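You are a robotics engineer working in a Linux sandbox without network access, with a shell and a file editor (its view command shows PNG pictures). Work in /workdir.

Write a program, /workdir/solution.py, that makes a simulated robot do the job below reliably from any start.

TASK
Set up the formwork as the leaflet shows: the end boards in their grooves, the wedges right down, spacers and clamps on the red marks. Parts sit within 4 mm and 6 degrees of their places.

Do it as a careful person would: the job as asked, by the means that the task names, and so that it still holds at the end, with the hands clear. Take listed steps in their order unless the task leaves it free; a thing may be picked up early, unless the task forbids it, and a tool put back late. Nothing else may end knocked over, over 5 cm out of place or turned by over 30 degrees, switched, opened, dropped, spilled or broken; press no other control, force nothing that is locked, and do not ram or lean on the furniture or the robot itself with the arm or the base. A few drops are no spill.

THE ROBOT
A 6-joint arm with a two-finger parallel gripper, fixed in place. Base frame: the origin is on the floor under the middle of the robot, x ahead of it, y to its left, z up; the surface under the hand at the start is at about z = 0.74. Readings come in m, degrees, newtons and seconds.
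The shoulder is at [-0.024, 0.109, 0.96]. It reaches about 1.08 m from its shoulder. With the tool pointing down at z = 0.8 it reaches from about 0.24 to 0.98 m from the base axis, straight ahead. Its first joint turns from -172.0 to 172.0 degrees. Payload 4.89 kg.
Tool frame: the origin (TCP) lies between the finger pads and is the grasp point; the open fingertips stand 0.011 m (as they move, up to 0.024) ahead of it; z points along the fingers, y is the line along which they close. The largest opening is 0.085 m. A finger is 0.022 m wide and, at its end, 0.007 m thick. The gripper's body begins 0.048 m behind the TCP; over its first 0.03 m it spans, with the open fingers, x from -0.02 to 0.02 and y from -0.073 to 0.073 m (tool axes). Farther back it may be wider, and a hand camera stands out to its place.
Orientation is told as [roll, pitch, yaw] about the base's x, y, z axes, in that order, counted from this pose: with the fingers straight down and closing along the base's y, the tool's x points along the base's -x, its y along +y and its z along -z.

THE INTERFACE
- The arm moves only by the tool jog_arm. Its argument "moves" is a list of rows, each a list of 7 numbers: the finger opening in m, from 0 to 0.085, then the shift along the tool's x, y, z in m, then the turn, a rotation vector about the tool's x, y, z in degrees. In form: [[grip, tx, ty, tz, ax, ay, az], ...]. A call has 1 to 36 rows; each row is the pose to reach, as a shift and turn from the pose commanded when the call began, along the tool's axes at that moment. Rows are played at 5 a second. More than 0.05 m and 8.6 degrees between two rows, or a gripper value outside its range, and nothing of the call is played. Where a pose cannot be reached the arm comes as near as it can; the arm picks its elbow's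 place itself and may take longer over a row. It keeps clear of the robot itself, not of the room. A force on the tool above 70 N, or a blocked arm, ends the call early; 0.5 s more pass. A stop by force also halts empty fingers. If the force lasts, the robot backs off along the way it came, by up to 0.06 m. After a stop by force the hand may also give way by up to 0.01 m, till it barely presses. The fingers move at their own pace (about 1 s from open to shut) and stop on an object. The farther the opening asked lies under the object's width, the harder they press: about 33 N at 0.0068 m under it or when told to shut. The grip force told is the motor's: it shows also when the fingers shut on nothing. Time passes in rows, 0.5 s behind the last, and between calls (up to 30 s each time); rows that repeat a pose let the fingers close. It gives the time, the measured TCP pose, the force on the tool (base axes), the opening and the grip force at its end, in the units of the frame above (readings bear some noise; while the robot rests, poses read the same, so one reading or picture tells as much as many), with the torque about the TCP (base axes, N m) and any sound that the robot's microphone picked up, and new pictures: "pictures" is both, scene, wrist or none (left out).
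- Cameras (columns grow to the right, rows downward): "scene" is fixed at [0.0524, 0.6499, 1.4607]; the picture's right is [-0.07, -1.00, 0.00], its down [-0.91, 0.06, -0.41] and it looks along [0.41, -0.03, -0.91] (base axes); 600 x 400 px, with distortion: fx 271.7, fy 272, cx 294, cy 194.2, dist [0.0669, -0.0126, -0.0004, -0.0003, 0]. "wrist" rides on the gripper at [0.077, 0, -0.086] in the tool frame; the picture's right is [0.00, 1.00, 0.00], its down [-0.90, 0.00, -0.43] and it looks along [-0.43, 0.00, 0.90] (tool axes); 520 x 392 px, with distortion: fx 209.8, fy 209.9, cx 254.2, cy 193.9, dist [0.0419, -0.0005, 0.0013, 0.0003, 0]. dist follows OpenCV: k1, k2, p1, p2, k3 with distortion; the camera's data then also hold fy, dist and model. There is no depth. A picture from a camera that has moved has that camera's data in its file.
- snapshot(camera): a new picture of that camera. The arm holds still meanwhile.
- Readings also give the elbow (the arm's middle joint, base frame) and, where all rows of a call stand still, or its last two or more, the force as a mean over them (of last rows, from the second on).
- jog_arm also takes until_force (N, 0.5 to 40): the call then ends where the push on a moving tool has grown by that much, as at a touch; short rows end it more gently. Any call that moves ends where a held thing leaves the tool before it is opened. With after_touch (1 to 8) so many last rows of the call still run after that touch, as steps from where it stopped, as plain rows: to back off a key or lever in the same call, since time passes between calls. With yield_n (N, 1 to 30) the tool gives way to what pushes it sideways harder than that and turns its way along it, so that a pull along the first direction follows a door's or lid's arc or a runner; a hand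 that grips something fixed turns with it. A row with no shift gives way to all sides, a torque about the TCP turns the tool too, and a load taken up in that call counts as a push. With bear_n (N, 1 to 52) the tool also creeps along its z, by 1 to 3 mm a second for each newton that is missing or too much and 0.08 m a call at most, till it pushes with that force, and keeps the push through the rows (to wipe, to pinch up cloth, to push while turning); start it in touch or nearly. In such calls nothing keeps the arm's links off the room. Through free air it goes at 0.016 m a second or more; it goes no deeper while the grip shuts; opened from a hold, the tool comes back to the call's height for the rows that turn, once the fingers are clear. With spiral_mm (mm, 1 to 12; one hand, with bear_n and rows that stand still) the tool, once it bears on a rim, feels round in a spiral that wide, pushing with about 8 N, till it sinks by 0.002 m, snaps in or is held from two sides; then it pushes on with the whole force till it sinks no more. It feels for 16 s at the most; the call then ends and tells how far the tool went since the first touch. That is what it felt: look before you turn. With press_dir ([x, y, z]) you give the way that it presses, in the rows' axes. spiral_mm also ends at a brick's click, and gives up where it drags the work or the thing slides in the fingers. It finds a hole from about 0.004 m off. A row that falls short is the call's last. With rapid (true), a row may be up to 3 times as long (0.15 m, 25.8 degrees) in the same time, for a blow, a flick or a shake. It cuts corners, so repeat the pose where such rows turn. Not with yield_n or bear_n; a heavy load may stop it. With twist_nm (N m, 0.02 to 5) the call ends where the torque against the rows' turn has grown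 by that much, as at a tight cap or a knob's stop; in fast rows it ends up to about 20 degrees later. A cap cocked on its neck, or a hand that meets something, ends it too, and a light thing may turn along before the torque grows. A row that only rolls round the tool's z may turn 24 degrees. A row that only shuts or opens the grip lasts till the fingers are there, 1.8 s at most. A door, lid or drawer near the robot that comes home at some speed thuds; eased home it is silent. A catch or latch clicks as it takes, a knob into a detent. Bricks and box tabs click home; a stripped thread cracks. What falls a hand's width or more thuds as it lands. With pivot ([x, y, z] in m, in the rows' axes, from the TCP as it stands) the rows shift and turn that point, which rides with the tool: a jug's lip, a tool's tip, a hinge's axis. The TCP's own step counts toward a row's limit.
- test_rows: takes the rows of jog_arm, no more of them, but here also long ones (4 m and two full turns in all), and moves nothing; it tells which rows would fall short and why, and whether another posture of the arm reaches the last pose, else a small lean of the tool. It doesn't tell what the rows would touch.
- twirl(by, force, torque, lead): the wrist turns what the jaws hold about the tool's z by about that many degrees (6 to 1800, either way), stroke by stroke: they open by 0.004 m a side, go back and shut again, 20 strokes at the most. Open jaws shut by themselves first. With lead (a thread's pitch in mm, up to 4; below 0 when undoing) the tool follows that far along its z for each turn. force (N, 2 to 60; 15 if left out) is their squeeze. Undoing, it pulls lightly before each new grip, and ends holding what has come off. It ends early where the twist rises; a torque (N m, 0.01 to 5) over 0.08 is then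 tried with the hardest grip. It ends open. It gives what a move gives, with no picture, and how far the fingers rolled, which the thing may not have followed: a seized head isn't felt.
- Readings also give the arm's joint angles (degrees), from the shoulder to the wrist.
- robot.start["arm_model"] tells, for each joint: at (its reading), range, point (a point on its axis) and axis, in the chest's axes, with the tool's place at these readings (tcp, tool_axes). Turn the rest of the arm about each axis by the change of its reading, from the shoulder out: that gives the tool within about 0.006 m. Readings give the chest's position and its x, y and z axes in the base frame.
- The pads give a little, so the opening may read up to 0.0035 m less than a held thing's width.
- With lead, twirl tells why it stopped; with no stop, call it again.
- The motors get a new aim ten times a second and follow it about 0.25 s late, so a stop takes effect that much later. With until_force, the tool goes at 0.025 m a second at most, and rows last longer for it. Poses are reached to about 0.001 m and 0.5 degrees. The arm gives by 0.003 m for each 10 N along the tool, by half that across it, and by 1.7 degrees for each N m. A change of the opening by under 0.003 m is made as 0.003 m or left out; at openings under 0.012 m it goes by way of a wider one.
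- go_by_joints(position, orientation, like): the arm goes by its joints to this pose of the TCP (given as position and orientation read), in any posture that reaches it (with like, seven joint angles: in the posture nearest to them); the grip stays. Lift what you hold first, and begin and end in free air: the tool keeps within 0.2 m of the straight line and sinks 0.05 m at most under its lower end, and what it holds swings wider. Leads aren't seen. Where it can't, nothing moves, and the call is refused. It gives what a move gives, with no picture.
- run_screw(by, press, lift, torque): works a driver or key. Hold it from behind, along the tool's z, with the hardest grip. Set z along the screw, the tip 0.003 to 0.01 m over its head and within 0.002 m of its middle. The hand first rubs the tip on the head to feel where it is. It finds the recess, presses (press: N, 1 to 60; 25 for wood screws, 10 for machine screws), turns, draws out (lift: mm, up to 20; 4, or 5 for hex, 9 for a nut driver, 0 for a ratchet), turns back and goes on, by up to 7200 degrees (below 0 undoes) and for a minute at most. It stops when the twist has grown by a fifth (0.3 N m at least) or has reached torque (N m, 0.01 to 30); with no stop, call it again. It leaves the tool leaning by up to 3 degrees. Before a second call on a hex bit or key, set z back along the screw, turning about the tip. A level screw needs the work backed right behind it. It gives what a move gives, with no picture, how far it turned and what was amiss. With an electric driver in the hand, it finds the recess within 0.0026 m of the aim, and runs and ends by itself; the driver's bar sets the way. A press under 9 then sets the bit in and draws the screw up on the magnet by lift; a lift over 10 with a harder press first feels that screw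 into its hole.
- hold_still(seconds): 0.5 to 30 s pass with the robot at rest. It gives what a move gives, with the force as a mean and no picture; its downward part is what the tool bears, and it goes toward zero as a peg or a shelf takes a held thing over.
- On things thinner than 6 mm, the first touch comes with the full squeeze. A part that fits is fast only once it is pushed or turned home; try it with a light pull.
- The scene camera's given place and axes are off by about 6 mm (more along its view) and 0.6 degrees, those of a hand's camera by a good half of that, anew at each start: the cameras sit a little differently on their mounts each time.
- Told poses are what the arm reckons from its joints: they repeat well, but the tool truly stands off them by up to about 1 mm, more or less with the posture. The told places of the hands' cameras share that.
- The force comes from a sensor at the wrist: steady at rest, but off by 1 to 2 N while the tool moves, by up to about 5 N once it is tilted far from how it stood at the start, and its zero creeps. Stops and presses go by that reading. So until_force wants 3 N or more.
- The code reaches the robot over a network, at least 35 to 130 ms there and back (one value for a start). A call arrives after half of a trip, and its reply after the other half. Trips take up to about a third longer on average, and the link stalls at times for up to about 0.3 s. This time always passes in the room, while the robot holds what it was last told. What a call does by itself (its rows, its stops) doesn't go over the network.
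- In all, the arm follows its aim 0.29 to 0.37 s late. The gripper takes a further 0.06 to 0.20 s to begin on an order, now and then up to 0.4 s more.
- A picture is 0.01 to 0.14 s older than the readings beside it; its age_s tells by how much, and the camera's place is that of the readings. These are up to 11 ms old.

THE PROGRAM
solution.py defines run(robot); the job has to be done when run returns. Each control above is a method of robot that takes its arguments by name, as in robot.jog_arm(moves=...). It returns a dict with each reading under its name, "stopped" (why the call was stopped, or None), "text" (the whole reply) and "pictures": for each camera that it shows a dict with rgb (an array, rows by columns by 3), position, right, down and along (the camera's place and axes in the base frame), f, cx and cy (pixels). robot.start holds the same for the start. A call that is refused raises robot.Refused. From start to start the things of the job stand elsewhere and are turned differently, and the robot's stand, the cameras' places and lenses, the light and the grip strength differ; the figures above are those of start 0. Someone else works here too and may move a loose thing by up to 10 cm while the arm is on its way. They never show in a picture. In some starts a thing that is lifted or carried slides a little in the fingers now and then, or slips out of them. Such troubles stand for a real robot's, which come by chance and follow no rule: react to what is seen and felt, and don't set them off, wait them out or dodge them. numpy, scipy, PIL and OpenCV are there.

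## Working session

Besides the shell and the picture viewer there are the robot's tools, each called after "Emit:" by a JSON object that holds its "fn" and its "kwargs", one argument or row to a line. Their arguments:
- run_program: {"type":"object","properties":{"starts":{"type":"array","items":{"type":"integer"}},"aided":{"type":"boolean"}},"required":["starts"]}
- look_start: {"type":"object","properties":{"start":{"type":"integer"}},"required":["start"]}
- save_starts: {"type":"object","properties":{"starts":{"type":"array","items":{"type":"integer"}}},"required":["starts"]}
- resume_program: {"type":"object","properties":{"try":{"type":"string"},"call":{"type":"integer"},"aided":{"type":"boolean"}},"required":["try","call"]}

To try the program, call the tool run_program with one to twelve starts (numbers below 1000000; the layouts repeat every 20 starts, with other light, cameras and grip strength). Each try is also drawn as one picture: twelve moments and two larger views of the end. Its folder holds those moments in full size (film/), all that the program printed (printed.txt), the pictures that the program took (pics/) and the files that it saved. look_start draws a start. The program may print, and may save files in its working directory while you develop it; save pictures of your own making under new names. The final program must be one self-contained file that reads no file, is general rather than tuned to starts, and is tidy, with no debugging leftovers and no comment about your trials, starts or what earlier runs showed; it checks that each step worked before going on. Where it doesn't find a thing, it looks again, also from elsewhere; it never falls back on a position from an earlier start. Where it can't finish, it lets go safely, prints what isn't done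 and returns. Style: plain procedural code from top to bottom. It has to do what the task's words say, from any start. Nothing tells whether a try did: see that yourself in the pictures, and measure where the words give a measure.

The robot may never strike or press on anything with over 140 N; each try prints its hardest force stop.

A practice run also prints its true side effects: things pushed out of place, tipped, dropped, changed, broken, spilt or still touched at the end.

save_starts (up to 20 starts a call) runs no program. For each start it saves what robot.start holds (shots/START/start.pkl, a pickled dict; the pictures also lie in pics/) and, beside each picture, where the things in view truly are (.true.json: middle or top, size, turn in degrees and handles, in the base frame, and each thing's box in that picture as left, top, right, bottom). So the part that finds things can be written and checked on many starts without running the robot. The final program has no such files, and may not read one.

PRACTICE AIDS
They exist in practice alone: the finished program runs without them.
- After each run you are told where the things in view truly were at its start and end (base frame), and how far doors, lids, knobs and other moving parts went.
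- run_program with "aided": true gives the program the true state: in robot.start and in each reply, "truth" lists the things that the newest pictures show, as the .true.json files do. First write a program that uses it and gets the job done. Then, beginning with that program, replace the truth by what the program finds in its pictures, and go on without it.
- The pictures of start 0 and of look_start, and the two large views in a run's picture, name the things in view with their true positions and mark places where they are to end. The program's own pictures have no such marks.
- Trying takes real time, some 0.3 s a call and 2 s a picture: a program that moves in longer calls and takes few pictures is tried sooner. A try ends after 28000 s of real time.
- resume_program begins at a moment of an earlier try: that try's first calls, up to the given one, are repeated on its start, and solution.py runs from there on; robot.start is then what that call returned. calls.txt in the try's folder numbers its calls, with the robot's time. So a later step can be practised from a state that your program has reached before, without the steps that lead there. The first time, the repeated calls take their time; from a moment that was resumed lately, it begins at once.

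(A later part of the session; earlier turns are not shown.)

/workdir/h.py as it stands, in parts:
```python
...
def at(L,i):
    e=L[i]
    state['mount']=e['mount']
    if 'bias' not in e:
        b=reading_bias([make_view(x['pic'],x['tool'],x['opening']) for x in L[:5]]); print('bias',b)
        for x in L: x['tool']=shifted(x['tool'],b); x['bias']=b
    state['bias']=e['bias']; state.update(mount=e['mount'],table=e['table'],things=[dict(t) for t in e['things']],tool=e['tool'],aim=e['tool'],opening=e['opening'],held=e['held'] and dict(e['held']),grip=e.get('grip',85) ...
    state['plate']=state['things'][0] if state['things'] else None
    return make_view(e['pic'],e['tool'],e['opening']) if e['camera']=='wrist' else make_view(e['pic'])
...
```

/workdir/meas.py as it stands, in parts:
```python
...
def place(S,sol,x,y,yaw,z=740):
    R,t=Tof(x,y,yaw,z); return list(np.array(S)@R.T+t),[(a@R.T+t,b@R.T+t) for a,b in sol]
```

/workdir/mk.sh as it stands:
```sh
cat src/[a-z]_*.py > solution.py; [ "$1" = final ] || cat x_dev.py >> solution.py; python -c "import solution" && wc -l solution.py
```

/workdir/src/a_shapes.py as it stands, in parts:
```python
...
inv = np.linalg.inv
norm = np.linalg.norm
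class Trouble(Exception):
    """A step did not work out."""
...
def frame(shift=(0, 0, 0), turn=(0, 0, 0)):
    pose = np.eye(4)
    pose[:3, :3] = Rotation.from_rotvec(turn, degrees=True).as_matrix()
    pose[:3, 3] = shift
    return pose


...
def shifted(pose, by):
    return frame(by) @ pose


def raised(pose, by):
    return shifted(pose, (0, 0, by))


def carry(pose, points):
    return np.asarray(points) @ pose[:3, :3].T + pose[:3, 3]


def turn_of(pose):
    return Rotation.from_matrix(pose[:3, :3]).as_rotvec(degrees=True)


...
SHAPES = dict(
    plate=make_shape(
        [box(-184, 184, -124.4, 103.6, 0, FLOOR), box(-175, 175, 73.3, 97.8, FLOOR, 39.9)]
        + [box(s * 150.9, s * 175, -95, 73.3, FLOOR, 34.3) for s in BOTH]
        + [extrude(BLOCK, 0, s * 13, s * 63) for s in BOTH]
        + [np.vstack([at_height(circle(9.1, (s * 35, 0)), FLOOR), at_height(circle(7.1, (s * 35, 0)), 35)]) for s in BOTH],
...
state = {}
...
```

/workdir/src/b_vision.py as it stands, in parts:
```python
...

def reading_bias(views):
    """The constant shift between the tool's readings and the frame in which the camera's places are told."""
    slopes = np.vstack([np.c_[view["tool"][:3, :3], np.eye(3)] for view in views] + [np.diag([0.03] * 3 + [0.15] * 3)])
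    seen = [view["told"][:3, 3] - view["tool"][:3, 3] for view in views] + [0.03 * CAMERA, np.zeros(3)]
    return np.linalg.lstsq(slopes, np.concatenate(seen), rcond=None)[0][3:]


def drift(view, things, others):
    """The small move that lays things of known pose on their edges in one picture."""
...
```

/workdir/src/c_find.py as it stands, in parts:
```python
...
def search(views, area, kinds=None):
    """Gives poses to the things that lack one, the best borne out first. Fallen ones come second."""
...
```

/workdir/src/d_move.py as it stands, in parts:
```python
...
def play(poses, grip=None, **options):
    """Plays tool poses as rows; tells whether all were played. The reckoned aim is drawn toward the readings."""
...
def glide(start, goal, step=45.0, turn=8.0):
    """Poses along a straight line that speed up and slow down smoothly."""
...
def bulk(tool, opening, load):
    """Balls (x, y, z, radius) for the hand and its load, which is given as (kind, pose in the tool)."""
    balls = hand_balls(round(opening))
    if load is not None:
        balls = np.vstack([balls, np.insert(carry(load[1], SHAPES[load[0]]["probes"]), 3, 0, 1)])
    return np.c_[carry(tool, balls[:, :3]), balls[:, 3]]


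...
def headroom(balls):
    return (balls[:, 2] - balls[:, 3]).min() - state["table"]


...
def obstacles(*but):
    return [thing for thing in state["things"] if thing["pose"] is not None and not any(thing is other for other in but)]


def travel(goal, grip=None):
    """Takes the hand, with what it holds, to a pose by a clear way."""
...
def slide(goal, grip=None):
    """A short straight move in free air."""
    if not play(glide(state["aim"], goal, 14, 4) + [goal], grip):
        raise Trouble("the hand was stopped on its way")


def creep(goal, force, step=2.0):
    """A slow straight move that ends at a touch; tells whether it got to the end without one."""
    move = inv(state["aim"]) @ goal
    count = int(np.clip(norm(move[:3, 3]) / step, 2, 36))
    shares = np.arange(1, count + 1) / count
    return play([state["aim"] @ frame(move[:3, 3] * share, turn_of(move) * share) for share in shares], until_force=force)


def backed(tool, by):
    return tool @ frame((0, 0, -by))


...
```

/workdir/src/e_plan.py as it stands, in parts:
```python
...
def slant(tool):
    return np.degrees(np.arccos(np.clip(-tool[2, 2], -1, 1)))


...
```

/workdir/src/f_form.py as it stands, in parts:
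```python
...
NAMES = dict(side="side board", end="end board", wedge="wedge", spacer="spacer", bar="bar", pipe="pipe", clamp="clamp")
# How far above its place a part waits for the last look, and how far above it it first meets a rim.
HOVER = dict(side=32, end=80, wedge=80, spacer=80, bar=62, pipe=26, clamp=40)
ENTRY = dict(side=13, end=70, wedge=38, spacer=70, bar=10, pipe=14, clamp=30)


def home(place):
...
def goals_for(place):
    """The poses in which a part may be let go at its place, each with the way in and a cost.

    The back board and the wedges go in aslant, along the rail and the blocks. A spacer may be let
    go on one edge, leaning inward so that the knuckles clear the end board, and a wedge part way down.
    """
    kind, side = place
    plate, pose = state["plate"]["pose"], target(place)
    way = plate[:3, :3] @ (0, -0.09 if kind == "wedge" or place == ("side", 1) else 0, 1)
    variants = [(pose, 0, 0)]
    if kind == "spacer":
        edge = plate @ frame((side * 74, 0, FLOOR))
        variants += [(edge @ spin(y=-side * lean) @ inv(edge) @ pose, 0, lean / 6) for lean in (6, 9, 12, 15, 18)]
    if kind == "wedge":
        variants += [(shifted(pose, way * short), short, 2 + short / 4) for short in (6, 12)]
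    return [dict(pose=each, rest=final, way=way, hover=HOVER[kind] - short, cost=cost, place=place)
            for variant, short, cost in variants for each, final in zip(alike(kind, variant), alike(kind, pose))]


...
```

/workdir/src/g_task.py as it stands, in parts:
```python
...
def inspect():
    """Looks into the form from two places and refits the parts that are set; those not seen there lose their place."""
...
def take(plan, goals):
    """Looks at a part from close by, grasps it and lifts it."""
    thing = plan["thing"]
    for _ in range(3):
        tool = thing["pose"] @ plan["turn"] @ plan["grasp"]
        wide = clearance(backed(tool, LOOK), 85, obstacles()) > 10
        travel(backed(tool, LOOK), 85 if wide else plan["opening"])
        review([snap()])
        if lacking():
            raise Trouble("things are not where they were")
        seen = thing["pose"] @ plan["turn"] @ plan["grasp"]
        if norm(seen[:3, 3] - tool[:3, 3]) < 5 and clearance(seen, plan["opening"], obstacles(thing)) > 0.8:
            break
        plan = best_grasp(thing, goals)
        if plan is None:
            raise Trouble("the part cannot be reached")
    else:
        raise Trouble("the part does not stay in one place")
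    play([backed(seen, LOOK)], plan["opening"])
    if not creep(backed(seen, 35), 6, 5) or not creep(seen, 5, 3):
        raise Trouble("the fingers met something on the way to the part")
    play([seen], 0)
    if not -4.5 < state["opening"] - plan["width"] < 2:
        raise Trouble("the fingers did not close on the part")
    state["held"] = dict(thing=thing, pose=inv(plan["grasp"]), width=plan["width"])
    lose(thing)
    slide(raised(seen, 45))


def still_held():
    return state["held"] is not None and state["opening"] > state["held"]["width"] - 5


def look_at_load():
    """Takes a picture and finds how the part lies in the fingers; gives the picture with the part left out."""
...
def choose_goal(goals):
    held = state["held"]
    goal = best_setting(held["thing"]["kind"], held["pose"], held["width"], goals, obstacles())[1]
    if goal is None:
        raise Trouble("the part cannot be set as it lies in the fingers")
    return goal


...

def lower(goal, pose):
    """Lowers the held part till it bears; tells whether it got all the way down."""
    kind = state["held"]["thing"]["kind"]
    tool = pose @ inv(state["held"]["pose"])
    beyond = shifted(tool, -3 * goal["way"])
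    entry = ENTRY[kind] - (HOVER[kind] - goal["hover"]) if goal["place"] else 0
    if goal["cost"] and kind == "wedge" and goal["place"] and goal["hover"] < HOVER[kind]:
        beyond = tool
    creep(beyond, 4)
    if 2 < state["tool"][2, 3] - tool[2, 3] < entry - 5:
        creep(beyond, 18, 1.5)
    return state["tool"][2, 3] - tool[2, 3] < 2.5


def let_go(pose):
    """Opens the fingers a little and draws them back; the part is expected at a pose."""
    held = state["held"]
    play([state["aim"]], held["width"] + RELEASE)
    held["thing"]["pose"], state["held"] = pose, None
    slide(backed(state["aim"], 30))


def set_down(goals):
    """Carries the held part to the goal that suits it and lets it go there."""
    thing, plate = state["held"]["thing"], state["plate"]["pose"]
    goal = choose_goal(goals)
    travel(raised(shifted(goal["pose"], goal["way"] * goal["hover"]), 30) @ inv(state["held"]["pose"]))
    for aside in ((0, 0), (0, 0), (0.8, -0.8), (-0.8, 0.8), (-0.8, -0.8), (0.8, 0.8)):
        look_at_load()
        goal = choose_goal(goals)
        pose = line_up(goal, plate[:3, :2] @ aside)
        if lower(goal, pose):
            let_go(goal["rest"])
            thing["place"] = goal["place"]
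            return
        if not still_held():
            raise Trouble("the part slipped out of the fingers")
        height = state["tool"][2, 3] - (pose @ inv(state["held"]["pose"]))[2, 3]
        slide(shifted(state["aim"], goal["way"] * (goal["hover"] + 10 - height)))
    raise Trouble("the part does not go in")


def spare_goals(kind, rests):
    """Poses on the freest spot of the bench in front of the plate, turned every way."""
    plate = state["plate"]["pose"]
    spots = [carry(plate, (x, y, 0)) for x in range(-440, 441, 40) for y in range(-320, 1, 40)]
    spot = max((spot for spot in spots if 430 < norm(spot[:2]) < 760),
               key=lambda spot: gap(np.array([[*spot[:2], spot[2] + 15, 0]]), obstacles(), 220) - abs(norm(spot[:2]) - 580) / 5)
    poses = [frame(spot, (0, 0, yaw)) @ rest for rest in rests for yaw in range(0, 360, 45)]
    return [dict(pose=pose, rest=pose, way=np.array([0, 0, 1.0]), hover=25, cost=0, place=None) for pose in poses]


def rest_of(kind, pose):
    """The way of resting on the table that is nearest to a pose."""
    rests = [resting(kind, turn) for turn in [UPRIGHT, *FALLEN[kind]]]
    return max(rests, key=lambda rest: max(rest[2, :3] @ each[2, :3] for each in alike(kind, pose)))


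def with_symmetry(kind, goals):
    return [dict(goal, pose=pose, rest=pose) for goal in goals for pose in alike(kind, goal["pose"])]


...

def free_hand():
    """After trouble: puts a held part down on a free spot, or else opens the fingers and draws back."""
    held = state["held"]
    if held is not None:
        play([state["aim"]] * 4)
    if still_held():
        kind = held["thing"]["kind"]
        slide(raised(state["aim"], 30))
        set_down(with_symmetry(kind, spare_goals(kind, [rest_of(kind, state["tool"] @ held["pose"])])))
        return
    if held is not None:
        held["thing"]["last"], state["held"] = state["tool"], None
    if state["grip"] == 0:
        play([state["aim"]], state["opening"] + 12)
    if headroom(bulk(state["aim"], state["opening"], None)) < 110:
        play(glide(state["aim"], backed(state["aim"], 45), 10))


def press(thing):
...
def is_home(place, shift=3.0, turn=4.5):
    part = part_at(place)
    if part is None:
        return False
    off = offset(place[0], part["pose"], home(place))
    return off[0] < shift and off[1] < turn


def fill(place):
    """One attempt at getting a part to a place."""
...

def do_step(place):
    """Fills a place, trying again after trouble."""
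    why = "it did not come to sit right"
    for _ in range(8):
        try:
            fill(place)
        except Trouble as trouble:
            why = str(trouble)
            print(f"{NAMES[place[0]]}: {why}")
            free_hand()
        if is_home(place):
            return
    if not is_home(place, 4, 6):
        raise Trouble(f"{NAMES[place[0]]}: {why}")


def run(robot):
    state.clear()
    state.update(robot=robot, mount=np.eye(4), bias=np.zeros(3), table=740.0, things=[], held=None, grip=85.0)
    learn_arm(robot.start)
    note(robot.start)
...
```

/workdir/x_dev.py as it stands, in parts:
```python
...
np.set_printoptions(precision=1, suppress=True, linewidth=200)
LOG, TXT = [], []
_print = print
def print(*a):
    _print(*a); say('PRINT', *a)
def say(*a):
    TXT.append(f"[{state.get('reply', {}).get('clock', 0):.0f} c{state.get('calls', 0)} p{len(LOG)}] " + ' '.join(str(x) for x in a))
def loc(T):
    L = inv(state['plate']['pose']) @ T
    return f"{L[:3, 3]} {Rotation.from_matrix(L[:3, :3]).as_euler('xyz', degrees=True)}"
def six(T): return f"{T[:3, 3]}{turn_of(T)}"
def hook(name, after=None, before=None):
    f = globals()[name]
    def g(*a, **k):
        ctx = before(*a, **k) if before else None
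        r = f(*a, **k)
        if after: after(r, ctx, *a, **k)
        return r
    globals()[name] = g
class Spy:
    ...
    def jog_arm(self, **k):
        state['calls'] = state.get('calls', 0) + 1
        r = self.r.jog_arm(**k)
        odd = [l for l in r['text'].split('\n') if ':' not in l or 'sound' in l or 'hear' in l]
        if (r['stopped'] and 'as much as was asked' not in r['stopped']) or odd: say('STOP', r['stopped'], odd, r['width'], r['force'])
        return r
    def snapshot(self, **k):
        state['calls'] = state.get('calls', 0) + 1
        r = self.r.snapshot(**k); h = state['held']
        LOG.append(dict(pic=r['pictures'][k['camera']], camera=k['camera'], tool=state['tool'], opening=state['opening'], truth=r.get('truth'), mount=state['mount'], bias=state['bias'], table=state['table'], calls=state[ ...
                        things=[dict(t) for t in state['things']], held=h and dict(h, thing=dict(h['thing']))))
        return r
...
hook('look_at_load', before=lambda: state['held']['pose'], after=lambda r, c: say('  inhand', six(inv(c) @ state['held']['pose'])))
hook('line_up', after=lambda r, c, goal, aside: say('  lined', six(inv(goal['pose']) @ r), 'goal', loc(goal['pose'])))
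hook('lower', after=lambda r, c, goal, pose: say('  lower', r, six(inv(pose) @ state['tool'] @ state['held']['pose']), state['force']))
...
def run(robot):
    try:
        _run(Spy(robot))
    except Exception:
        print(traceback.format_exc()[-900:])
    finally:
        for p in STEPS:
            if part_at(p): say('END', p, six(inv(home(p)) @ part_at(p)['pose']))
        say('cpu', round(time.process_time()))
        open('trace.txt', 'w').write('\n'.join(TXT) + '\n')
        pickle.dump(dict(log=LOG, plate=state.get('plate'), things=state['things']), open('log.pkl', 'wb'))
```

```bash
cd /workdir && cat > ed.py <<'EOF'
import re
def sub(f,a,b,n=1):
    f=f if '/' in f or f.endswith('.py') else [x for x in __import__('glob').glob('src/*.py') if x.startswith('src/'+f)][0]
    s=open(f).read(); assert s.count(a)>=1,(f,a); open(f,'w').write(s.replace(a,b) if n==0 else s.replace(a,b,n))
def redef(name,new):
    import glob
    for f in glob.glob('src/*.py'):
        s=open(f).read(); m=re.search(r'^def '+name+r'\(.*?(?=^\S|\Z)',s,re.S|re.M)
        m=re.search(r'^def '+name+r'\([^\n]*\n(?:(?:[ \t][^\n]*)?\n)*',s,re.M)
        if m:
            open(f,'w').write(s[:m.start()]+(new.strip('\n')+'\n\n\n' if new.strip() else '')+s[m.end():]); return
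    raise Exception(name)
EOF
python - <<'EOF'
from ed import *
redef('reading_bias','''
def reading_bias(views):
    """The constant level shift between the tool's readings and the frame in which the camera's places are told."""
    slopes = np.vstack([np.c_[view["tool"][:3, :3], np.eye(3, 2)] for view in views])
    seen = np.concatenate([view["told"][:3, 3] - view["tool"][:3, 3] for view in views])
    return np.r_[np.linalg.lstsq(slopes, seen, rcond=None)[0][3:], 0]
''')
sub('g','''    state["held"] = dict(thing=thing, pose=inv(plan["grasp"]), width=plan["width"])
''','''    miss = inv(state["tool"]) @ seen
    state["held"] = dict(thing=thing, width=plan["width"], pose=frame(miss[:3, 3] * (1, 0, 1)) @ inv(plan["grasp"]))
''')
redef('line_up','''
def line_up(goal):
    """Brings the held part right over its goal; gives the part's pose at the goal, as the arm reckons it there."""
    for _ in range(4):
        tool = shifted(goal["pose"], goal["way"] * goal["hover"]) @ inv(state["held"]["pose"])
        slide(tool)
        view = look_at_load()
        form = [thing for thing in obstacles() if thing["place"] or thing["kind"] == "plate"]
        pose = drift(view, form, ()) @ goal["pose"] if goal["place"] else goal["pose"]
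        miss = inv(tool) @ shifted(pose, goal["way"] * goal["hover"]) @ inv(state["held"]["pose"])
        if norm(miss[:3, 3]) < 3 and norm(turn_of(miss)) < 2:
            return pose
    raise Trouble("the part does not keep still in the fingers")


def steer(tool):
    """Goes down to a pose, and again while the readings put the held part's corners more than a hair beside it."""
    corners = carry(state["held"]["pose"], SHAPES[state["held"]["thing"]["kind"]]["corners"])
    for detour in ((0, 0, 0), (1.5, 0.7, 3), (-0.7, -1.5, 3)):
        play([shifted(tool, detour)] * 2 + [tool] * 2)
        errors = carry(state["tool"], corners) - carry(tool, corners)
        if norm(errors[corners[:, 2] > np.median(corners[:, 2]) - 1, :2].mean(0)) < 0.5:
            return
''')
redef('lower','''
def lower(goal, pose):
    """Lowers the held part till it bears, with more force once it is well in; tells whether it got all the way down."""
    kind = state["held"]["thing"]["kind"]
    tool = pose @ inv(state["held"]["pose"])
    beyond = shifted(tool, -goal["spare"] * goal["way"])
    if goal["place"]:
        steer(shifted(tool, goal["way"] * min(goal["hover"] - 4, goal["entry"] + 8)))
    creep(beyond, 4)
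    if 1.5 < state["tool"][2, 3] - tool[2, 3] < goal["entry"] - 9:
        creep(beyond, PUSH.get(kind, 7), 1.5)
    return state["tool"][2, 3] - tool[2, 3] < (14 if kind == "wedge" else 2.5)
''')
redef('set_down','''
def set_down(goals):
    """Carries the held part to the goal that suits it and lets it go there, trying beside it if it catches on a rim."""
    thing, plate = state["held"]["thing"], state["plate"]["pose"]
    goal = choose_goal(goals)
    travel(raised(shifted(goal["pose"], goal["way"] * goal["hover"]), 30) @ inv(state["held"]["pose"]))
    look_at_load()
    for aside in ((0, 0), (0.7, -0.7), (-0.7, 0.7), (0, 0), (-1, -1), (1, 1), (1.6, 0), (-1.6, 0)):
        goal = choose_goal(goals)
        pose = shifted(line_up(goal), plate[:3, :2] @ aside)
        if lower(goal, pose):
            let_go(goal["rest"])
            thing["place"] = goal["place"]
            return
        if not still_held():
            raise Trouble("the part slipped out of the fingers")
        height = state["tool"][2, 3] - (pose @ inv(state["held"]["pose"]))[2, 3]
        slide(shifted(state["aim"], goal["way"] * (goal["hover"] - height)))
    raise Trouble("the part does not go in")
''')
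sub('g','hover=25, cost=0, place=None)','hover=25, entry=0, spare=3, cost=0, place=None)')
sub('f','hover=HOVER[kind] - short, cost=cost, place=place)','hover=HOVER[kind] - short, entry=ENTRY[kind] - short,\n                 spare=0 if short else 3, cost=cost, place=place)')
sub('f','''ENTRY = dict(side=13, end=70, wedge=38, spacer=70, bar=10, pipe=14, clamp=30)
''','''ENTRY = dict(side=13, end=70, wedge=38, spacer=70, bar=10, pipe=14, clamp=30)
PUSH = dict(wedge=18, clamp=12)
''')
sub('f','HOVER = dict(side=32, end=80, wedge=80, spacer=80, bar=62, pipe=26, clamp=40)','HOVER = dict(side=32, end=82, wedge=80, spacer=82, bar=62, pipe=26, clamp=42)')
redef('free_hand','''
def free_hand():
    """After trouble: puts a held part down on a free spot, or else opens the fingers and draws back."""
    held = state["held"]
    if held is not None:
        play([state["aim"]] * 4)
    if still_held():
        kind = held["thing"]["kind"]
        slide(raised(state["aim"], 30))
        set_down(with_symmetry(kind, spare_goals(kind, [rest_of(kind, state["tool"] @ held["pose"])])))
        return
    if held is not None:
        held["thing"]["last"], state["held"] = state["tool"], None
    if state["grip"] == 0:
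        play([state["aim"]], state["opening"] + 12)
    if headroom(bulk(state["aim"], state["opening"], None)) < 110:
        play(glide(state["aim"], backed(state["aim"], 45), 10))
''')
redef('do_step','''
def do_step(place):
    """Fills a place, trying again after trouble."""
    why = None
    for _ in range(8):
        try:
            if why:
                free_hand()
                inspect()
            why = None
            if not is_home(place):
                fill(place)
        except Trouble as trouble:
            why = str(trouble)
            print(f"{NAMES[place[0]]}: {why}")
        if is_home(place) and not why:
            return
    if not is_home(place, 4, 6):
        raise Trouble(f"{NAMES[place[0]]}: {why or 'it did not come to sit right'}")
''')
sub('x_dev.py',"hook('line_up', after=lambda r, c, goal, aside: say('  lined', six(inv(goal['pose']) @ r), 'goal', loc(goal['pose'])))",
"""hook('line_up', after=lambda r, c, goal: say('  lined', six(inv(goal['pose']) @ r), 'goal', loc(goal['pose']), 'slant %.0f' % slant(state['tool'])))
hook('steer', before=lambda t: state['calls'], after=lambda r, c, t: say('  steer', state['calls'] - c, six(inv(t @ state['held']['pose']) @ state['tool'] @ state['held']['pose'])))
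hook('creep', after=lambda r, c, g, f, *a: r or say('  touch', f, '%.1f short' % norm(state['tool'][:3, 3] - g[:3, 3]), state['force']))""")
sub('x_dev.py',"r = self.r.jog_arm(**k)","t = time.time(); r = self.r.jog_arm(**k); WALL[0] += time.time() - t")
sub('x_dev.py',"r = self.r.snapshot(**k);","t = time.time(); r = self.r.snapshot(**k); WALL[1] += time.time() - t;")
sub('x_dev.py',"LOG, TXT = [], []","LOG, TXT, WALL = [], [], [0, 0]")
sub('x_dev.py',"say('cpu', round(time.process_time()))","say('cpu', round(time.process_time()), 'wall jog/snap', np.round(WALL))")
sub('x_dev.py',"""def print(*a):
    _print(*a); say('PRINT', *a)""","""def print(*a):
    _print(*a); say('PRINT', *a); state['prints'] = state.get('prints', 0) + 1
    if state['prints'] == LIMIT: raise RuntimeError('enough trouble')
LIMIT = 5""")
EOF
sh mk.sh
```

```text
1472 solution.py
```

Emit:
{"fn": "run_program", "kwargs": {
  "starts": [1,3,9,0],
  "aided": true
}}

```text
start 1: the program ran to its end; ended at 695 s after 320 calls; force stops 0; side effects: none; picture: runs/009_start1/film.png
truly, at the start (base frame, m): side board middle [0.599, 0.136, 0.775], turned 169.0 degrees; end board middle [0.551, -0.335, 0.775], turned 3.0 degrees; oak wedge middle [0.747, -0.252, 0.782], turned 30.0 degrees; bar spacer middle [0.367, -0.351, 0.753], turned -39.0 degrees; reinforcing bar middle [0.54, 0.362, 0.757], turned -75.0 degrees; duct pipe middle [0.811, -0.287, 0.775], turned 147.0 degrees; form clamp middle [0.63, -0.473, 0.761], turned -83.0 degrees; side board middle [0.641, 0.229, 0.775], turned 3.0 degrees; end board middle [0.68, -0.333, 0.775], turned -6.0 degrees; oak wedge middle [0.788, -0.431, 0.788], turned -95.0 degrees; bar spacer middle [0.491, -0.296, 0.753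], turned -66.0 degrees; reinforcing bar middle [0.55, 0.322, 0.757], turned -75.0 degrees; duct pipe middle [0.422, -0.509, 0.775], turned -42.0 degrees; form clamp middle [0.663, -0.569, 0.761], turned -86.0 degrees; wedge stand middle [0.791, -0.397, 0.758], turned -95.0 degrees
truly, at the end (base frame, m): side board middle [0.558, -0.09, 0.796], turned 90.0 degrees; end board middle [0.621, -0.215, 0.796], turned 90.0 degrees; oak wedge middle [0.54, -0.128, 0.804], turned 90.0 degrees; bar spacer middle [0.62, -0.173, 0.774], turned 0.0 degrees; reinforcing bar middle [0.595, -0.09, 0.783], turned -180.0 degrees; duct pipe middle [0.62, -0.125, 0.796], turned 148.0 degrees; form clamp middle [0.621, -0.176, 0.824], turned -90.0 degrees; side board middle [0.682, -0.09, 0.796], turned -90.0 degrees; end board middle [0.619, 0.035, 0.796], turned 90.0 degrees; oak wedge middle [0.539, -0.052, 0.804], turned -90.0 degrees; bar spacer middle [0.619, -0.007, 0.774], turned -1.0 degrees; reinforcing bar middle [0.645, -0.09, 0.783], turned -180.0 degrees; duct pipe middle [0.62, -0.055, 0.796], turned 8.0 degrees; form clamp middle [0.619, -0.005, 0.824], turned -90.0 degrees; leaflet middle [0.944, 0.038, 0.873], turned -84.0 degrees; wedge stand middle [0.791, -0.397, 0.758], turned -95.0 degrees
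Not done: bar

start 3: the program ran to its end; ended at 555 s after 252 calls; force stops 0; side effects: none; picture: runs/009_start3/film.png
truly, at the start (base frame, m): side board middle [0.336, 0.698, 0.775], turned -132.0 degrees; end board middle [0.703, 0.32, 0.775], turned 47.0 degrees; oak wedge middle [0.832, 0.436, 0.788], turned -21.0 degrees; bar spacer middle [0.626, 0.158, 0.753], turned 128.0 degrees; reinforcing bar middle [0.228, 0.812, 0.757], turned -61.0 degrees; duct pipe middle [0.765, 0.487, 0.775], turned 77.0 degrees; form clamp middle [0.767, 0.224, 0.761], turned -46.0 degrees; side board middle [0.308, 0.746, 0.775], turned 45.0 degrees; end board middle [0.76, 0.36, 0.775], turned 62.0 degrees; oak wedge middle [0.895, 0.411, 0.788], turned -21.0 degrees; bar spacer middle [0.647, 0.311, 0.753], turned 134.0 degrees; reinforcing bar middle [0.247, 0.776, 0.757], turned -61.0 degrees; duct pipe middle [0.858, 0.192, 0.775], turned -14.0 degrees; form clamp middle [0.791, 0.084, 0.761], turned -48.0 degrees
truly, at the end (base frame, m): side board middle [0.456, 0.471, 0.796], turned 135.0 degrees; end board middle [0.413, 0.604, 0.796], turned 135.0 degrees; oak wedge middle [0.832, 0.436, 0.788], turned -21.0 degrees; bar spacer middle [0.626, 0.158, 0.753], turned 128.0 degrees; reinforcing bar middle [0.228, 0.812, 0.757], turned -61.0 degrees; duct pipe middle [0.765, 0.487, 0.775], turned 77.0 degrees; form clamp middle [0.767, 0.224, 0.761], turned -46.0 degrees; side board middle [0.546, 0.561, 0.796], turned -45.0 degrees; end board middle [0.589, 0.428, 0.796], turned 135.0 degrees; bar spacer middle [0.647, 0.311, 0.753], turned 134.0 degrees; reinforcing bar middle [0.247, 0.776, 0.757], turned -61.0 degrees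; leaflet middle [0.736, 0.766, 0.873], turned -43.0 degrees; bar rack middle [0.238, 0.794, 0.75], turned -61.0 degrees; wedge stand middle [0.864, 0.424, 0.758], turned -21.0 degrees
end board: there is no clear way for the hand
end board: there is no clear way for the hand
end board: there is no clear way for the hand
Stopped: end board: it did not come to sit right
Not done: end board, wedge, wedge, spacer, spacer, bar, bar, pipe, pipe, clamp, clamp
Traceback (most recent call last):
  File "solution.py", line 1464, in run
    _run(Spy(robot))
    ~~~~^^^^^^^^^^^^
  File "solution.py", line 1408, in run
    print("Not done: " + ", ".join(undone) if undone else "The formwork is set up.")
    ~~~~~^^^^^^^^^^^^^^^^^^^^^^^^^^^^^^^^^^^^^^^^^^^^^^^^^^^^^^^^^^^^^^^^^^^^^^^^^^^
  File "solution.py", line 1417, in print
    if state['prints'] == LIMIT: raise RuntimeError('enough trouble')
                                 ^^^^^^^^^^^^^^^^^^^^^^^^^^^^^^^^^^^^
RuntimeError: enough trouble

start 9: the program ran to its end; ended at 597 s after 283 calls; force stops 0; side effects: none; picture: runs/009_start9/film.png
truly, at the start (base frame, m): side board middle [0.208, 0.758, 0.775], turned -134.0 degrees; end board middle [0.64, 0.506, 0.775], turned 52.0 degrees; oak wedge middle [0.651, 0.594, 0.782], turned -155.0 degrees; bar spacer middle [0.362, 0.363, 0.753], turned -138.0 degrees; reinforcing bar middle [0.186, 0.987, 0.757], turned -53.0 degrees; duct pipe middle [0.553, 0.209, 0.775], turned -157.0 degrees; form clamp middle [0.761, 0.436, 0.761], turned -54.0 degrees; side board middle [0.248, 0.878, 0.775], turned 38.0 degrees; end board middle [0.697, 0.512, 0.775], turned 47.0 degrees; oak wedge middle [0.767, 0.535, 0.788], turned -45.0 degrees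; bar spacer middle [0.591, 0.453, 0.753], turned -25.0 degrees; reinforcing bar middle [0.211, 0.954, 0.757], turned -53.0 degrees; duct pipe middle [0.591, 0.321, 0.775], turned -41.0 degrees; form clamp middle [0.715, 0.205, 0.761], turned -34.0 degrees
truly, at the end (base frame, m): side board middle [0.475, 0.703, 0.796], turned -45.0 degrees; end board middle [0.518, 0.569, 0.796], turned 135.0 degrees; oak wedge middle [0.651, 0.594, 0.782], turned -155.0 degrees; bar spacer middle [0.362, 0.363, 0.753], turned -138.0 degrees; reinforcing bar middle [0.186, 0.987, 0.757], turned -53.0 degrees; duct pipe middle [0.553, 0.209, 0.775], turned -157.0 degrees; form clamp middle [0.761, 0.436, 0.761], turned -54.0 degrees; side board middle [0.385, 0.613, 0.796], turned 135.0 degrees; end board middle [0.341, 0.746, 0.796], turned 135.0 degrees; oak wedge middle [0.767, 0.535, 0.788], turned -45.0 degrees; bar spacer middle [0.591, 0.453, 0.753], turned -25.0 degrees; reinforcing bar middle [0.211, 0.954, 0.757], turned -53.0 degrees; duct pipe middle [0.591, 0.321, 0.775], turned -41.0 degrees; leaflet middle [0.713, 0.854, 0.873], turned -41.0 degrees; bar rack middle [0.199, 0.97, 0.75], turned -53.0 degrees; wedge stand middle [0.742, 0.559, 0.758], turned -45.0 degrees
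end board: there is no clear way for the hand
end board: there is no clear way for the hand
end board: there is no clear way for the hand
Stopped: end board: it did not come to sit right
Not done: end board, wedge, wedge, spacer, spacer, bar, bar, pipe, pipe, clamp, clamp
Traceback (most recent call last):
  File "solution.py", line 1464, in run
    _run(Spy(robot))
    ~~~~^^^^^^^^^^^^
  File "solution.py", line 1408, in run
    print("Not done: " + ", ".join(undone) if undone else "The formwork is set up.")
    ~~~~~^^^^^^^^^^^^^^^^^^^^^^^^^^^^^^^^^^^^^^^^^^^^^^^^^^^^^^^^^^^^^^^^^^^^^^^^^^^
  File "solution.py", line 1417, in print
    if state['prints'] == LIMIT: raise RuntimeError('enough trouble')
                                 ^^^^^^^^^^^^^^^^^^^^^^^^^^^^^^^^^^^^
RuntimeError: enough trouble

start 0: the program ran to its end; ended at 739 s after 343 calls; force stops 0; side effects: none; picture: runs/009_start0/film.png
truly, at the start (base frame, m): side board middle [0.273, 0.756, 0.775], turned 45.0 degrees; end board middle [0.61, 0.39, 0.775], turned 23.0 degrees; oak wedge middle [0.669, 0.561, 0.782], turned 147.0 degrees; bar spacer middle [0.455, 0.18, 0.753], turned 57.0 degrees; reinforcing bar middle [0.149, 0.889, 0.757], turned -52.0 degrees; duct pipe middle [0.554, 0.341, 0.775], turned 18.0 degrees; form clamp middle [0.687, 0.277, 0.761], turned -42.0 degrees; side board middle [0.344, 0.895, 0.775], turned 48.0 degrees; end board middle [0.645, 0.45, 0.775], turned 47.0 degrees; oak wedge middle [0.878, 0.571, 0.782], turned -133.0 degrees; bar spacer middle [0.469, 0.353, 0.753], turned -40.0 degrees; reinforcing bar middle [0.174, 0.856, 0.757], turned -52.0 degrees; duct pipe middle [0.738, 0.143, 0.775], turned 109.0 degrees;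 form clamp middle [0.741, 0.269, 0.761], turned -48.0 degrees
truly, at the end (base frame, m): side board middle [0.476, 0.631, 0.796], turned -45.0 degrees; end board middle [0.343, 0.676, 0.796], turned -45.0 degrees; oak wedge middle [0.402, 0.504, 0.804], turned 135.0 degrees; bar spacer middle [0.492, 0.527, 0.774], turned 45.0 degrees; reinforcing bar middle [0.45, 0.605, 0.783], turned -135.0 degrees; duct pipe middle [0.554, 0.341, 0.775], turned 18.0 degrees; form clamp middle [0.687, 0.277, 0.761], turned -42.0 degrees; side board middle [0.388, 0.543, 0.796], turned 135.0 degrees; end board middle [0.52, 0.499, 0.796], turned 135.0 degrees; oak wedge middle [0.347, 0.558, 0.804], turned -45.0 degrees; bar spacer middle [0.372, 0.646, 0.774], turned 45.0 degrees; reinforcing bar middle [0.174, 0.856, 0.757], turned -52.0 degrees; duct pipe middle [0.738, 0.143, 0.775], turned 109.0 degrees; form clamp middle [0.741, 0.269, 0.761], turned -48.0 degrees; leaflet middle [0.663, 0.779, 0.873], turned -42.0 degrees; bar rack middle [0.162, 0.873, 0.75], turned -52.0 degrees
end board: the part does not go in
end board: the part does not go in
bar: it cannot be taken as it lies
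bar: it cannot be taken as it lies
bar: it cannot be taken as it lies
k (most recent call last):
  File "solution.py", line 1385, in do_step
    fill(place)
    ~~~~^^^^^^^
  File "solution.py", line 1429, in g
    r = f(*a, **k)
  File "solution.py", line 1368, in fill
    raise Trouble("it cannot be taken as it lies")
<run_path>.Trouble: it cannot be taken as it lies

During handling of the above exception, another exception occurred:

Traceback (most recent call last):
  File "solution.py", line 1464, in run
    _run(Spy(robot))
    ~~~~^^^^^^^^^^^^
  File "solution.py", line 1404, in run
    do_step(place)
    ~~~~~~~^^^^^^^
  File "solution.py", line 1388, in do_step
    print(f"{NAMES[place[0]]}: {why}")
    ~~~~~^^^^^^^^^^^^^^^^^^^^^^^^^^^^^
  File "solution.py", line 1417, in print
    if state['prints'] == LIMIT: raise RuntimeError('enough trouble')
                                 ^^^^^^^^^^^^^^^^^^^^^^^^^^^^^^^^^^^^
RuntimeError: enough trouble
```

```bash
cd /workdir; cat runs/009_start1/trace.txt | cut -c1-170
```

```text
[38 c13 p6] search 1s 
      leaflet [-126.2  326.4    0. ] [-0.  -0.   6.2] lacking []
[70 c33 p16] search 33s lacking []
[70 c33 p16] === fill ('side', 1)
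[70 c33 p16] take [-318.2   20.5   -0.1] [ -0.   -0.1 -87.3] cost 0.4 grasp [ 0.  -0.  72.3] slant 0 36.8 
[118 c40 p17]   taken 20.8 38.9 [ 0.5 -0.3 -2.9]
[124 c42 p18]   inhand [-0.2 -0.1  0.1][-0.  -0.2 -0.1]
[126 c44 p19]   inhand [ 0.2 -0.1 -0. ][ 0.1  0.  -0. ]
[126 c44 p19]   lined [ 0.1 -0.2  0. ][-0.  -0.  -0.1] goal [ 0.  62.6 21. ] [  0.   0. 180.] slant 0
[128 c45 p19]   steer 1 [ 0.  -0.1 -0.4][ 0.3 -0.1 -0.3]
[131 c46 p19]   touch 4 3.3 short [-0.5  0.  -2.3]
[131 c46 p19]   lower True [-0.2  0.8  0.2][ 0.3 -0.2 -0.3] [-0.5  0.  -2.3]
[141 c52 p21]   inspect side ('side', 1) [-0.3  0.4  0.3][-0.1  0.1 -0.2]
[141 c52 p21] === fill ('side', -1)
[141 c52 p21] take [-226.1  -21.     0.2] [ 0.  -0.  78.8] cost 0.4 grasp [-0.   0.  72.3] slant 0 36.8 
[155 c59 p22]   taken 20.8 38.7 [ 0.2 -0.1 -3. ]
[160 c61 p23]   inhand [ 0.   0.2 -0.1][-0.1 -0.1 -0.2]
[162 c63 p24]   inhand [ 0.2  0.1 -0. ][-0. -0.  0.]
[162 c63 p24]   lined [ 0.1  0.2 -0.1][ 0.   0.  -0.1] goal [ -0.  -64.6  21. ] [ 0.  0. -0.] slant 0
[164 c64 p24]   steer 1 [ 0.2 -0.3  0.6][ 0.2 -0.1  0. ]
[168 c65 p24]   touch 4 3.6 short [ 0.4 -0.4 -1.9]
[168 c65 p24]   lower True [ 0.2 -0.1  0.6][ 0.1 -0.1  0. ] [ 0.4 -0.4 -1.9]
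[178 c71 p26]   inspect side ('side', -1) [-0.1 -2.   0.1][-0. -0. -0.]
[178 c71 p26] === fill ('end', 1)
[178 c71 p26] take [245. -69.   0.] [-0.  -0.   2.7] cost 0.4 grasp [-0.   0.  72.5] slant 0 30.8 
[194 c78 p27]   taken 15.100000000000001 38.9 [ 0.3 -0.8 -1.7]
[199 c80 p28]   inhand [-0.2  0.1 -0.2][-0.2 -0.1 -0. ]
[201 c82 p29]   inhand [ 0.4  0.  -0.2][-0. -0. -0.]
[201 c82 p29]   lined [ 0.1  0.2 -0.1][-0. -0. -0.] goal [125.   -1.6  21. ] [ 0.   0.  89.8] slant 0
[206 c85 p29]   steer 3 [-0.7 -0.1 -0.3][-0.1  0.  -0.1]
[214 c86 p29]   touch 4 3.1 short [ 0.8 -0.3  0. ]
[214 c86 p29]   lower True [ 0.5 -0.6  0. ][-0.1 -0.1 -0.1] [ 0.8 -0.3  0. ]
[221 c92 p31]   inspect end ('end', 1) [-0.2 -2.1 -0.9][-1.2 -0.1 -0.3]
[221 c92 p31] === fill ('end', -1)
[221 c92 p31] take [243.   60.2  -0.1] [ -0.    0.  173.9] cost 0.3 grasp [-0.   0.  72.5] slant 0 30.8 
[238 c99 p32]   taken 14.9 38.6 [ 0.4 -0.5 -1.6]
[243 c101 p33]   inhand [ 1.1 -0.  -0.1][ 0.  -0.1 -0.1]
[245 c103 p34]   inhand [ 0.1  0.  -0.1][-0.  -0.1 -0. ]
[245 c103 p34]   lined [-0.2 -0.2  0.1][-0.   0.  -0.1] goal [-124.8   -1.1   21. ] [ 0.   0.  89.8] slant 0
[247 c104 p34]   steer 1 [-0.  -0.2  0.7][-0.1 -0.3 -0.1]
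[255 c105 p34]   touch 4 2.7 short [0.6 0.1 0.3]
[255 c105 p34]   lower True [ 0.6 -0.2 -0.3][-0.1 -0.2 -0.1] [0.6 0.1 0.3]
[263 c111 p36]   inspect end ('end', 1) [-0.2 -2.1 -0.8][-1.3 -0.1 -0.3]
[263 c111 p36]   inspect end ('end', -1) [ 0.5  1.4 -1.4][ 0.9 -0.5 -0.7]
[263 c111 p36] === fill ('wedge', 1)
[263 c111 p36] take [161.6 127.4   0.4] [  0.   -0.  119.5] cost 4.3 grasp [-0.  -7.  86.3] slant 0 51 
[280 c118 p37]   taken 34.8 37.3 [ 0.5 -0.5 -0.9]
[284 c120 p38]   inhand [-0.1 -0.1 -0.3][0.  0.  0.1]
[286 c122 p39]   inhand [-0.   0.1  0.1][-0.  0. -0.]
[286 c122 p39]   lined [ 0.2 -0.2 -0.1][-0. -0. -0.] goal [ 38.  -78.4  21.3] [3.4 0.  0. ] slant 4
[288 c123 p39]   steer 1 [ 0.3 -0.2  0.2][ 0.1 -0.   0.2]
[294 c124 p39]   touch 4 3.0 short [ 0.8 -0.5  1.1]
[294 c124 p39]   lower True [ 0.4  0.3 -0. ][ 0.2 -0.   0.2] [ 0.8 -0.5  1.1]
[302 c130 p41]   inspect side ('side', -1) [-0.1 -0.5  0.1][-0.  -0.   0.1]
[302 c130 p41]   inspect end ('end', -1) [-0.2  1.8 -1.6][ 1.3  0.2 -0. ]
[302 c130 p41]   inspect wedge ('wedge', 1) [0.2 0.1 0.4][-0.   0.   0.1]
[302 c130 p41] === fill ('wedge', -1)
[302 c130 p41] take [341.  168.4   6.3] [-0.  -0.  -4.4] cost 2.4 grasp [-0.  -7.  86.3] slant 0 51 
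[317 c137 p42]   taken 34.8 38.5 [ 0.6  0.2 -1.3]
[322 c139 p43]   inhand [-0.2 -0.1 -0. ][-0.1  0.1 -0. ]
[324 c141 p44]   inhand [ 0.2 -0.1  0. ][ 0.  -0.1 -0.1]
[324 c141 p44]   lined [ 0.2 -0.3  0. ][-0. -0. -0.] goal [-38.  -78.4  21.3] [3.4 0.  0. ] slant 3
[326 c142 p44]   steer 1 [ 0.4 -0.1 -0.3][-0.1 -0.1 -0.1]
[331 c143 p44]   touch 4 3.6 short [ 0.4 -0.2  0.7]
[331 c143 p44]   lower True [ 0.2 -0.2  0.5][-0.  -0.1 -0.1] [ 0.4 -0.2  0.7]
[339 c149 p46]   inspect end ('end', -1) [-0.2  1.9 -1.6][1.3 0.4 0.1]
[339 c149 p46]   inspect wedge ('wedge', -1) [-0.3 -1.   0.2][-0.7  0.4 -0.6]
[339 c149 p46] === fill ('spacer', 1)
[339 c149 p46] take [ 261.5 -252.9   -0. ] [-0.  -0.  50.7] cost 4.7 grasp [-0.   0.  36.3] slant 0 38 
[357 c156 p47]   taken 21.9 38.7 [ 0.3 -0.5 -1.8]
[361 c158 p48]   inhand [-0.4  0.   0.2][-0.  -0.1  0.1]
[363 c160 p49]   inhand [0.1 0.4 0. ][ 0.   0.  -0.1]
[363 c160 p49]   lined [0.1 0.3 0. ][ 0.  0. -0.] goal [84.6 -0.5 23.8] [-15.   0.  90.] slant 15
[365 c161 p49]   steer 1 [-0.2 -0.1 -0.6][0.1 0.  0.1]
[373 c162 p49]   touch 4 3.1 short [0.7 0.5 0. ]
[373 c162 p49]   lower True [0.2 0.2 0.1][ 0.1 -0.1  0.1] [0.7 0.5 0. ]
[380 c168 p51]   inspect wedge ('wedge', -1) [-1.  -1.3  0.1][-0.9  0.8 -0.8]
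[380 c168 p51]   inspect spacer ('spacer', 1) [-0.3  2.3  0.3][-0.1  0.1  0.4]
[380 c168 p51] === fill ('spacer', -1)
[380 c168 p51] take [ 206.6 -128.9   -0.1] [-0.   0.  24.2] cost 6.3 grasp [ 8.   0.  36.3] slant 0 38 
[397 c175 p52]   taken 21.9 38.6 [ 0.3 -0.6 -1.7]
[402 c177 p53]   inhand [-0.   0.1  0.5][ 0.   0.2 -0. ]
[404 c179 p54]   inhand [-0.3  0.2 -0.1][-0.   0.1  0.1]
[404 c179 p54]   lined [-0.  -0.  -0.1][-0. -0. -0.] goal [-84.6  -0.3  23.8] [15.  0. 90.] slant 15
[407 c180 p54]   steer 1 [-0.1  0.7  0.7][ 0.2 -0.2  0.1]
[414 c181 p54]   touch 4 3.3 short [ 0.1 -1.3  0. ]
[414 c181 p54]   lower True [0.2 0.5 0.2][ 0.2 -0.1  0.1] [ 0.1 -1.3  0. ]
[423 c187 p56]   inspect wedge ('wedge', -1) [-0.7 -1.2  0.2][-0.9  0.6 -0.7]
[423 c187 p56]   inspect spacer ('spacer', -1) [-0.4 -2.5  0.3][-0.1  0.1 -1. ]
[423 c187 p56]   inspect spacer ('spacer', 1) [-0.3  2.3  0.3][-0.1  0.1  0.4]
[423 c187 p56] === fill ('bar', 1)
[423 c187 p56] take [-411.2  -71.1   16.5] [  0.   0. 105.] cost 8.6 grasp [-0.   0.  21.5] slant 0 26.4 
[453 c194 p57]   taken 10.0 39.0 [ 0.5 -0.6 -1.8]
[459 c196 p58]   inhand [ 0.   0.1 -0. ][ 0.  -0.  -0.1]
[461 c198 p59]   inhand [ 0.   0.1 -0. ][ 0.  -0.   0.1]
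[461 c198 p59]   lined [ 0.1  0.2 -0.2][-0.  -0.  -0.1] goal [ 0.  24.7 43.2] [16.  0.  0.] slant 16
[463 c199 p59]   steer 1 [-0.   0.  -0.6][-0.   0.1  0.1]
[466 c200 p59]   touch 4 2.6 short [ 0.5 -0.4  0.6]
[466 c200 p59]   lower True [-0.2 -0.4 -0.4][-0.   0.1  0.1] [ 0.5 -0.4  0.6]
[478 c206 p61]   inspect end ('end', -1) [-1.4  2.2 -1.9][1.2 1.5 1. ]
[478 c206 p61]   inspect spacer ('spacer', -1) [-0.8 -2.7  0.4][-0.3  0.1 -1. ]
[478 c206 p61]   inspect bar ('bar', 1) [-0.1 -1.  -1.6][-0. -0. -0.]
[478 c206 p61] === fill ('bar', -1)
[478 c206 p61] take [-451.1  -80.7   16.4] [  0.    0.  104.7] cost 8.2 grasp [-0.   0.  21.5] slant 0 26.4 
[501 c213 p62]   taken 10.0 38.5 [ 0.4 -0.5 -1.6]
[507 c215 p63]   inhand [ 0.   0.5 -0. ][ 0.1 -0.   0.1]
[509 c217 p64]   inhand [ 0.  -0.4 -0. ][-0.1 -0.  -0.1]
[509 c217 p64]   lined [-0.1  0.3 -0.1][-0.  0. -0.] goal [  0.  -25.6  43.2] [-16.    0.    0.1] slant 16
[511 c218 p64]   steer 1 [ 0.1  0.3 -0. ][-0.1 -0.1 -0. ]
[514 c219 p64]   touch 4 2.7 short [ 0.6 -0.2  1. ]
[514 c219 p64]   lower True [-0.   0.2 -0.3][-0.1 -0.1  0.1] [ 0.6 -0.2  1. ]
[524 c225 p66]   inspect bar ('bar', -1) [-0.3 -0.4 -1.7][ 0.  -0.1 -0. ]
[524 c225 p66]   inspect bar ('bar', 1) [-0.1 -1.  -1.7][-0. -0. -0.]
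[524 c225 p66] === fill ('pipe', 1)
[524 c225 p66] take [197.3 191.3   0. ] [ 0.   0.  13.9] cost 0.0 grasp [-0.   0.  70.1] slant 0 41 
[539 c232 p67]   taken 24.8 39.0 [ 0.5 -0.9 -0.8]
[543 c234 p68]   inhand [ 0.  -0.1 -0. ][-0.2  0.  -0. ]
[545 c236 p69]   inhand [0.2 0.3 0.1][ 0. -0. -0.]
[545 c236 p69]   lined [0.2 0.4 0.1][-0.  0. -0.] goal [35.  0. 21.] [ 0.  0. 60.] slant 0
[550 c239 p69]   steer 3 [-0.5 -0.6 -0.3][ 0.1  0.1 -0. ]
[553 c240 p69]   touch 4 2.8 short [ 0.4 -0.2  0.5]
[553 c240 p69]   lower True [ 0.4  0.  -0.2][ 0.1  0.  -0. ] [ 0.4 -0.2  0.5]
[561 c246 p71]   inspect bar ('bar', -1) [-0.3 -0.5 -2.1][ 0.1 -0.1  0.1]
[561 c246 p71]   inspect pipe ('pipe', 1) [ 0.5  0.1 -0.1][ 0.  -0.2 -0.5]
[561 c246 p71] === fill ('pipe', -1)
[561 c246 p71] take [ 419.9 -197.8   -0. ] [-0.  -0.  -5.5] cost 0.0 grasp [-0.   0.  70.1] slant 0 41 
[577 c253 p72]   taken 24.8 39.0 [ 0.3 -0.3 -1. ]
[583 c255 p73]   inhand [ 0.   0.2 -0. ][ 0.1 -0.  -0. ]
[585 c257 p74]   inhand [0.5 0.2 0.1][ 0.  -0.1 -0. ]
[585 c257 p74]   lined [-0.   0.3  0.1][-0. -0. -0.] goal [-35.  -0.  21.] [ 0.  0. 75.] slant 0
[590 c260 p74]   steer 3 [-0.1 -0.3 -0.3][-0.1  0.1 -0.3]
[594 c261 p74]   touch 4 3.0 short [ 0.2 -0.6  0.4]
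[594 c261 p74]   lower True [-0.  -0.1 -0.1][-0.1  0.1 -0.3] [ 0.2 -0.6  0.4]
[601 c267 p76]   inspect end ('end', 1) [ 0.1 -2.7 -1.3][-1.5  0.1 -0.3]
[601 c267 p76]   inspect pipe ('pipe', -1) [ 0.1 -0.3 -0.2][ 0.  -0.1  0.7]
[601 c267 p76] === fill ('clamp', 1)
[601 c267 p76] take [382.9  10.3  -0.2] [ 0.   0.  96.6] cost 0.4 grasp [-0.   0.  52.4] slant 0 35.4 
[617 c274 p77]   taken 20.0 38.8 [ 0.4 -0.9 -2.7]
[621 c276 p78]   inhand [-0.2 -0.1 -0.4][ 0.   0.6 -0.1]
[623 c278 p79]   inhand [7.4 0.8 1.1][ -0.6 -14.8   0.8]
[626 c280 p80]   inhand [-0.6 -0.1  0.1][-0.1  0.1  0.2]
[626 c280 p80]   lined [-0.1 -0.1 -0.2][-0. -0.  0.] goal [85.  -0.7 60.8] [ 0.  0. 90.] slant 14
[628 c281 p80]   steer 1 [ 0.2 -0.2  1.5][ 0.  -0.2  0.1]
[630 c282 p80]   touch 4 24.7 short [-0.5 -0.8 -1.8]
[630 c282 p80]   lower False [-1.5 -0.3 21.7][0.1 0.2 0.1] [-0.5 -0.8 -1.8]
[633 c285 p81]   inhand [ 1.2 -0.6 -9.8][ 0.3 -5.1 -1. ]
[635 c287 p82]   inhand [-0.7  0.1  0.2][ 0.1  0.1 -0.1]
[635 c287 p82]   lined [ 0.6  0.  -0.2][-0.   0.   0.2] goal [85.  -0.7 60.8] [ 0.  0. 90.] slant 20
[640 c290 p82]   steer 3 [0.3 0.2 0.2][ 0.3 -0.1  0.1]
[643 c291 p82]   touch 4 16.1 short [-0.2 -0.6 -2.1]
[646 c292 p82]   lower True [-1.2 -0.8 -2.5][-0.1  0.5  0.1] [-3.8 -0.6 -0.1]
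[653 c298 p84]   inspect side ('side', -1) [0.  0.6 0.1][-0.1  0.   0.3]
[653 c298 p84]   inspect end ('end', -1) [-1.5  2.6 -2.7][1.1 1.9 1.7]
[653 c298 p84]   inspect bar ('bar', 1) [-0.4  0.3 -2.6][0.  0.  0.2]
[653 c298 p84]   inspect clamp ('clamp', 1) [ 1.3 -0.7  1. ][1.6 0.  0.4]
[653 c298 p84] === fill ('clamp', -1)
[653 c298 p84] take [478.3  42.6  -0.1] [ 0.   0.  94.2] cost 0.4 grasp [-0.   0.  52.4] slant 0 35.4 
[669 c305 p85]   taken 20.0 38.9 [ 0.4 -0.4 -2.4]
[674 c307 p86]   inhand [-0.7  0.2 -0.4][-0.   0.5 -0.1]
[677 c309 p87]   inhand [ 2.5 -0.  -0.6][ 0.  -4.8 -0.1]
[679 c311 p88]   inhand [ 0.  -0.2  0. ][-0.   0.   0.2]
[679 c311 p88]   lined [-0.  -0.2  0.1][-0.  -0.  -0.1] goal [-85.   -0.2  60.8] [ 0.  0. 90.] slant 4
[681 c312 p88]   steer 1 [-0.   0.3 -0.2][ 0.  -0.2 -0.2]
[685 c313 p88]   touch 4 8.8 short [ 1.1 -0.6 -1.7]
[686 c314 p88]   lower True [ 0.4 -0.4  0.7][ 0.  -0.7 -0.2] [-0.2 -2.3  6.6]
[695 c320 p90]   inspect side ('side', 1) [-0.4  1.   0.1][-0.1 -0.   0.4]
[695 c320 p90]   inspect end ('end', -1) [-2.8  2.6 -2.6][1.1 2.  2. ]
[695 c320 p90]   inspect bar ('bar', -1) [ 1.1 -0.5 -4.3][ 0.1 -0.2  0.2]
[695 c320 p90]   inspect clamp ('clamp', 1) [ 0.9 -0.6  1.1][ 1.7 -0.   0.4]
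[695 c320 p90]   inspect clamp ('clamp', -1) [-0.8 -2.   0.8][-3.5 -0.2 -0.5]
[695 c320 p90] PRINT Not done: bar
[695 c320 p90] END ('side', 1) [-0.4  1.   0.1][-0.1 -0.   0.4]
[695 c320 p90] END ('side', -1) [ 0.2 -0.  -0. ][-0.   0.   0.4]
[695 c320 p90] END ('end', 1) [-0.8 -2.8 -1.5][-1.6  0.2 -0. ]
[695 c320 p90] END ('end', -1) [-2.8  2.6 -2.6][1.1 2.  2. ]
[695 c320 p90] END ('wedge', 1) [ 0.1 -0.1  0.2][-0.6  0.1  0. ]
[695 c320 p90] END ('wedge', -1) [-1.  -1.7  0.2][-1.1  0.8 -0.6]
[695 c320 p90] END ('spacer', 1) [-0.2  2.2 -0.4][-0.   0.1  0.4]
[695 c320 p90] END ('spacer', -1) [-0.9 -2.5 -0.2][-0.5 -0.1 -1.1]
[695 c320 p90] END ('bar', 1) [-0.3  0.1 -2.6][0.  0.  0.4]
[695 c320 p90] END ('bar', -1) [ 1.1 -0.5 -4.3][ 0.1 -0.2  0.2]
[695 c320 p90] END ('pipe', 1) [ 0.7 -0.1 -0.6][-0.1 -0.4 -2.3]
[695 c320 p90] END ('pipe', -1) [ 0.1 -0.2 -0.5][ 0.1 -0.   1.5]
[695 c320 p90] END ('clamp', 1) [ 0.9 -0.6  1.1][ 1.7 -0.   0.4]
[695 c320 p90] END ('clamp', -1) [-0.8 -2.   0.8][-3.5 -0.2 -0.5]
[695 c320 p90] cpu 94 wall jog/snap [834. 118.]
```

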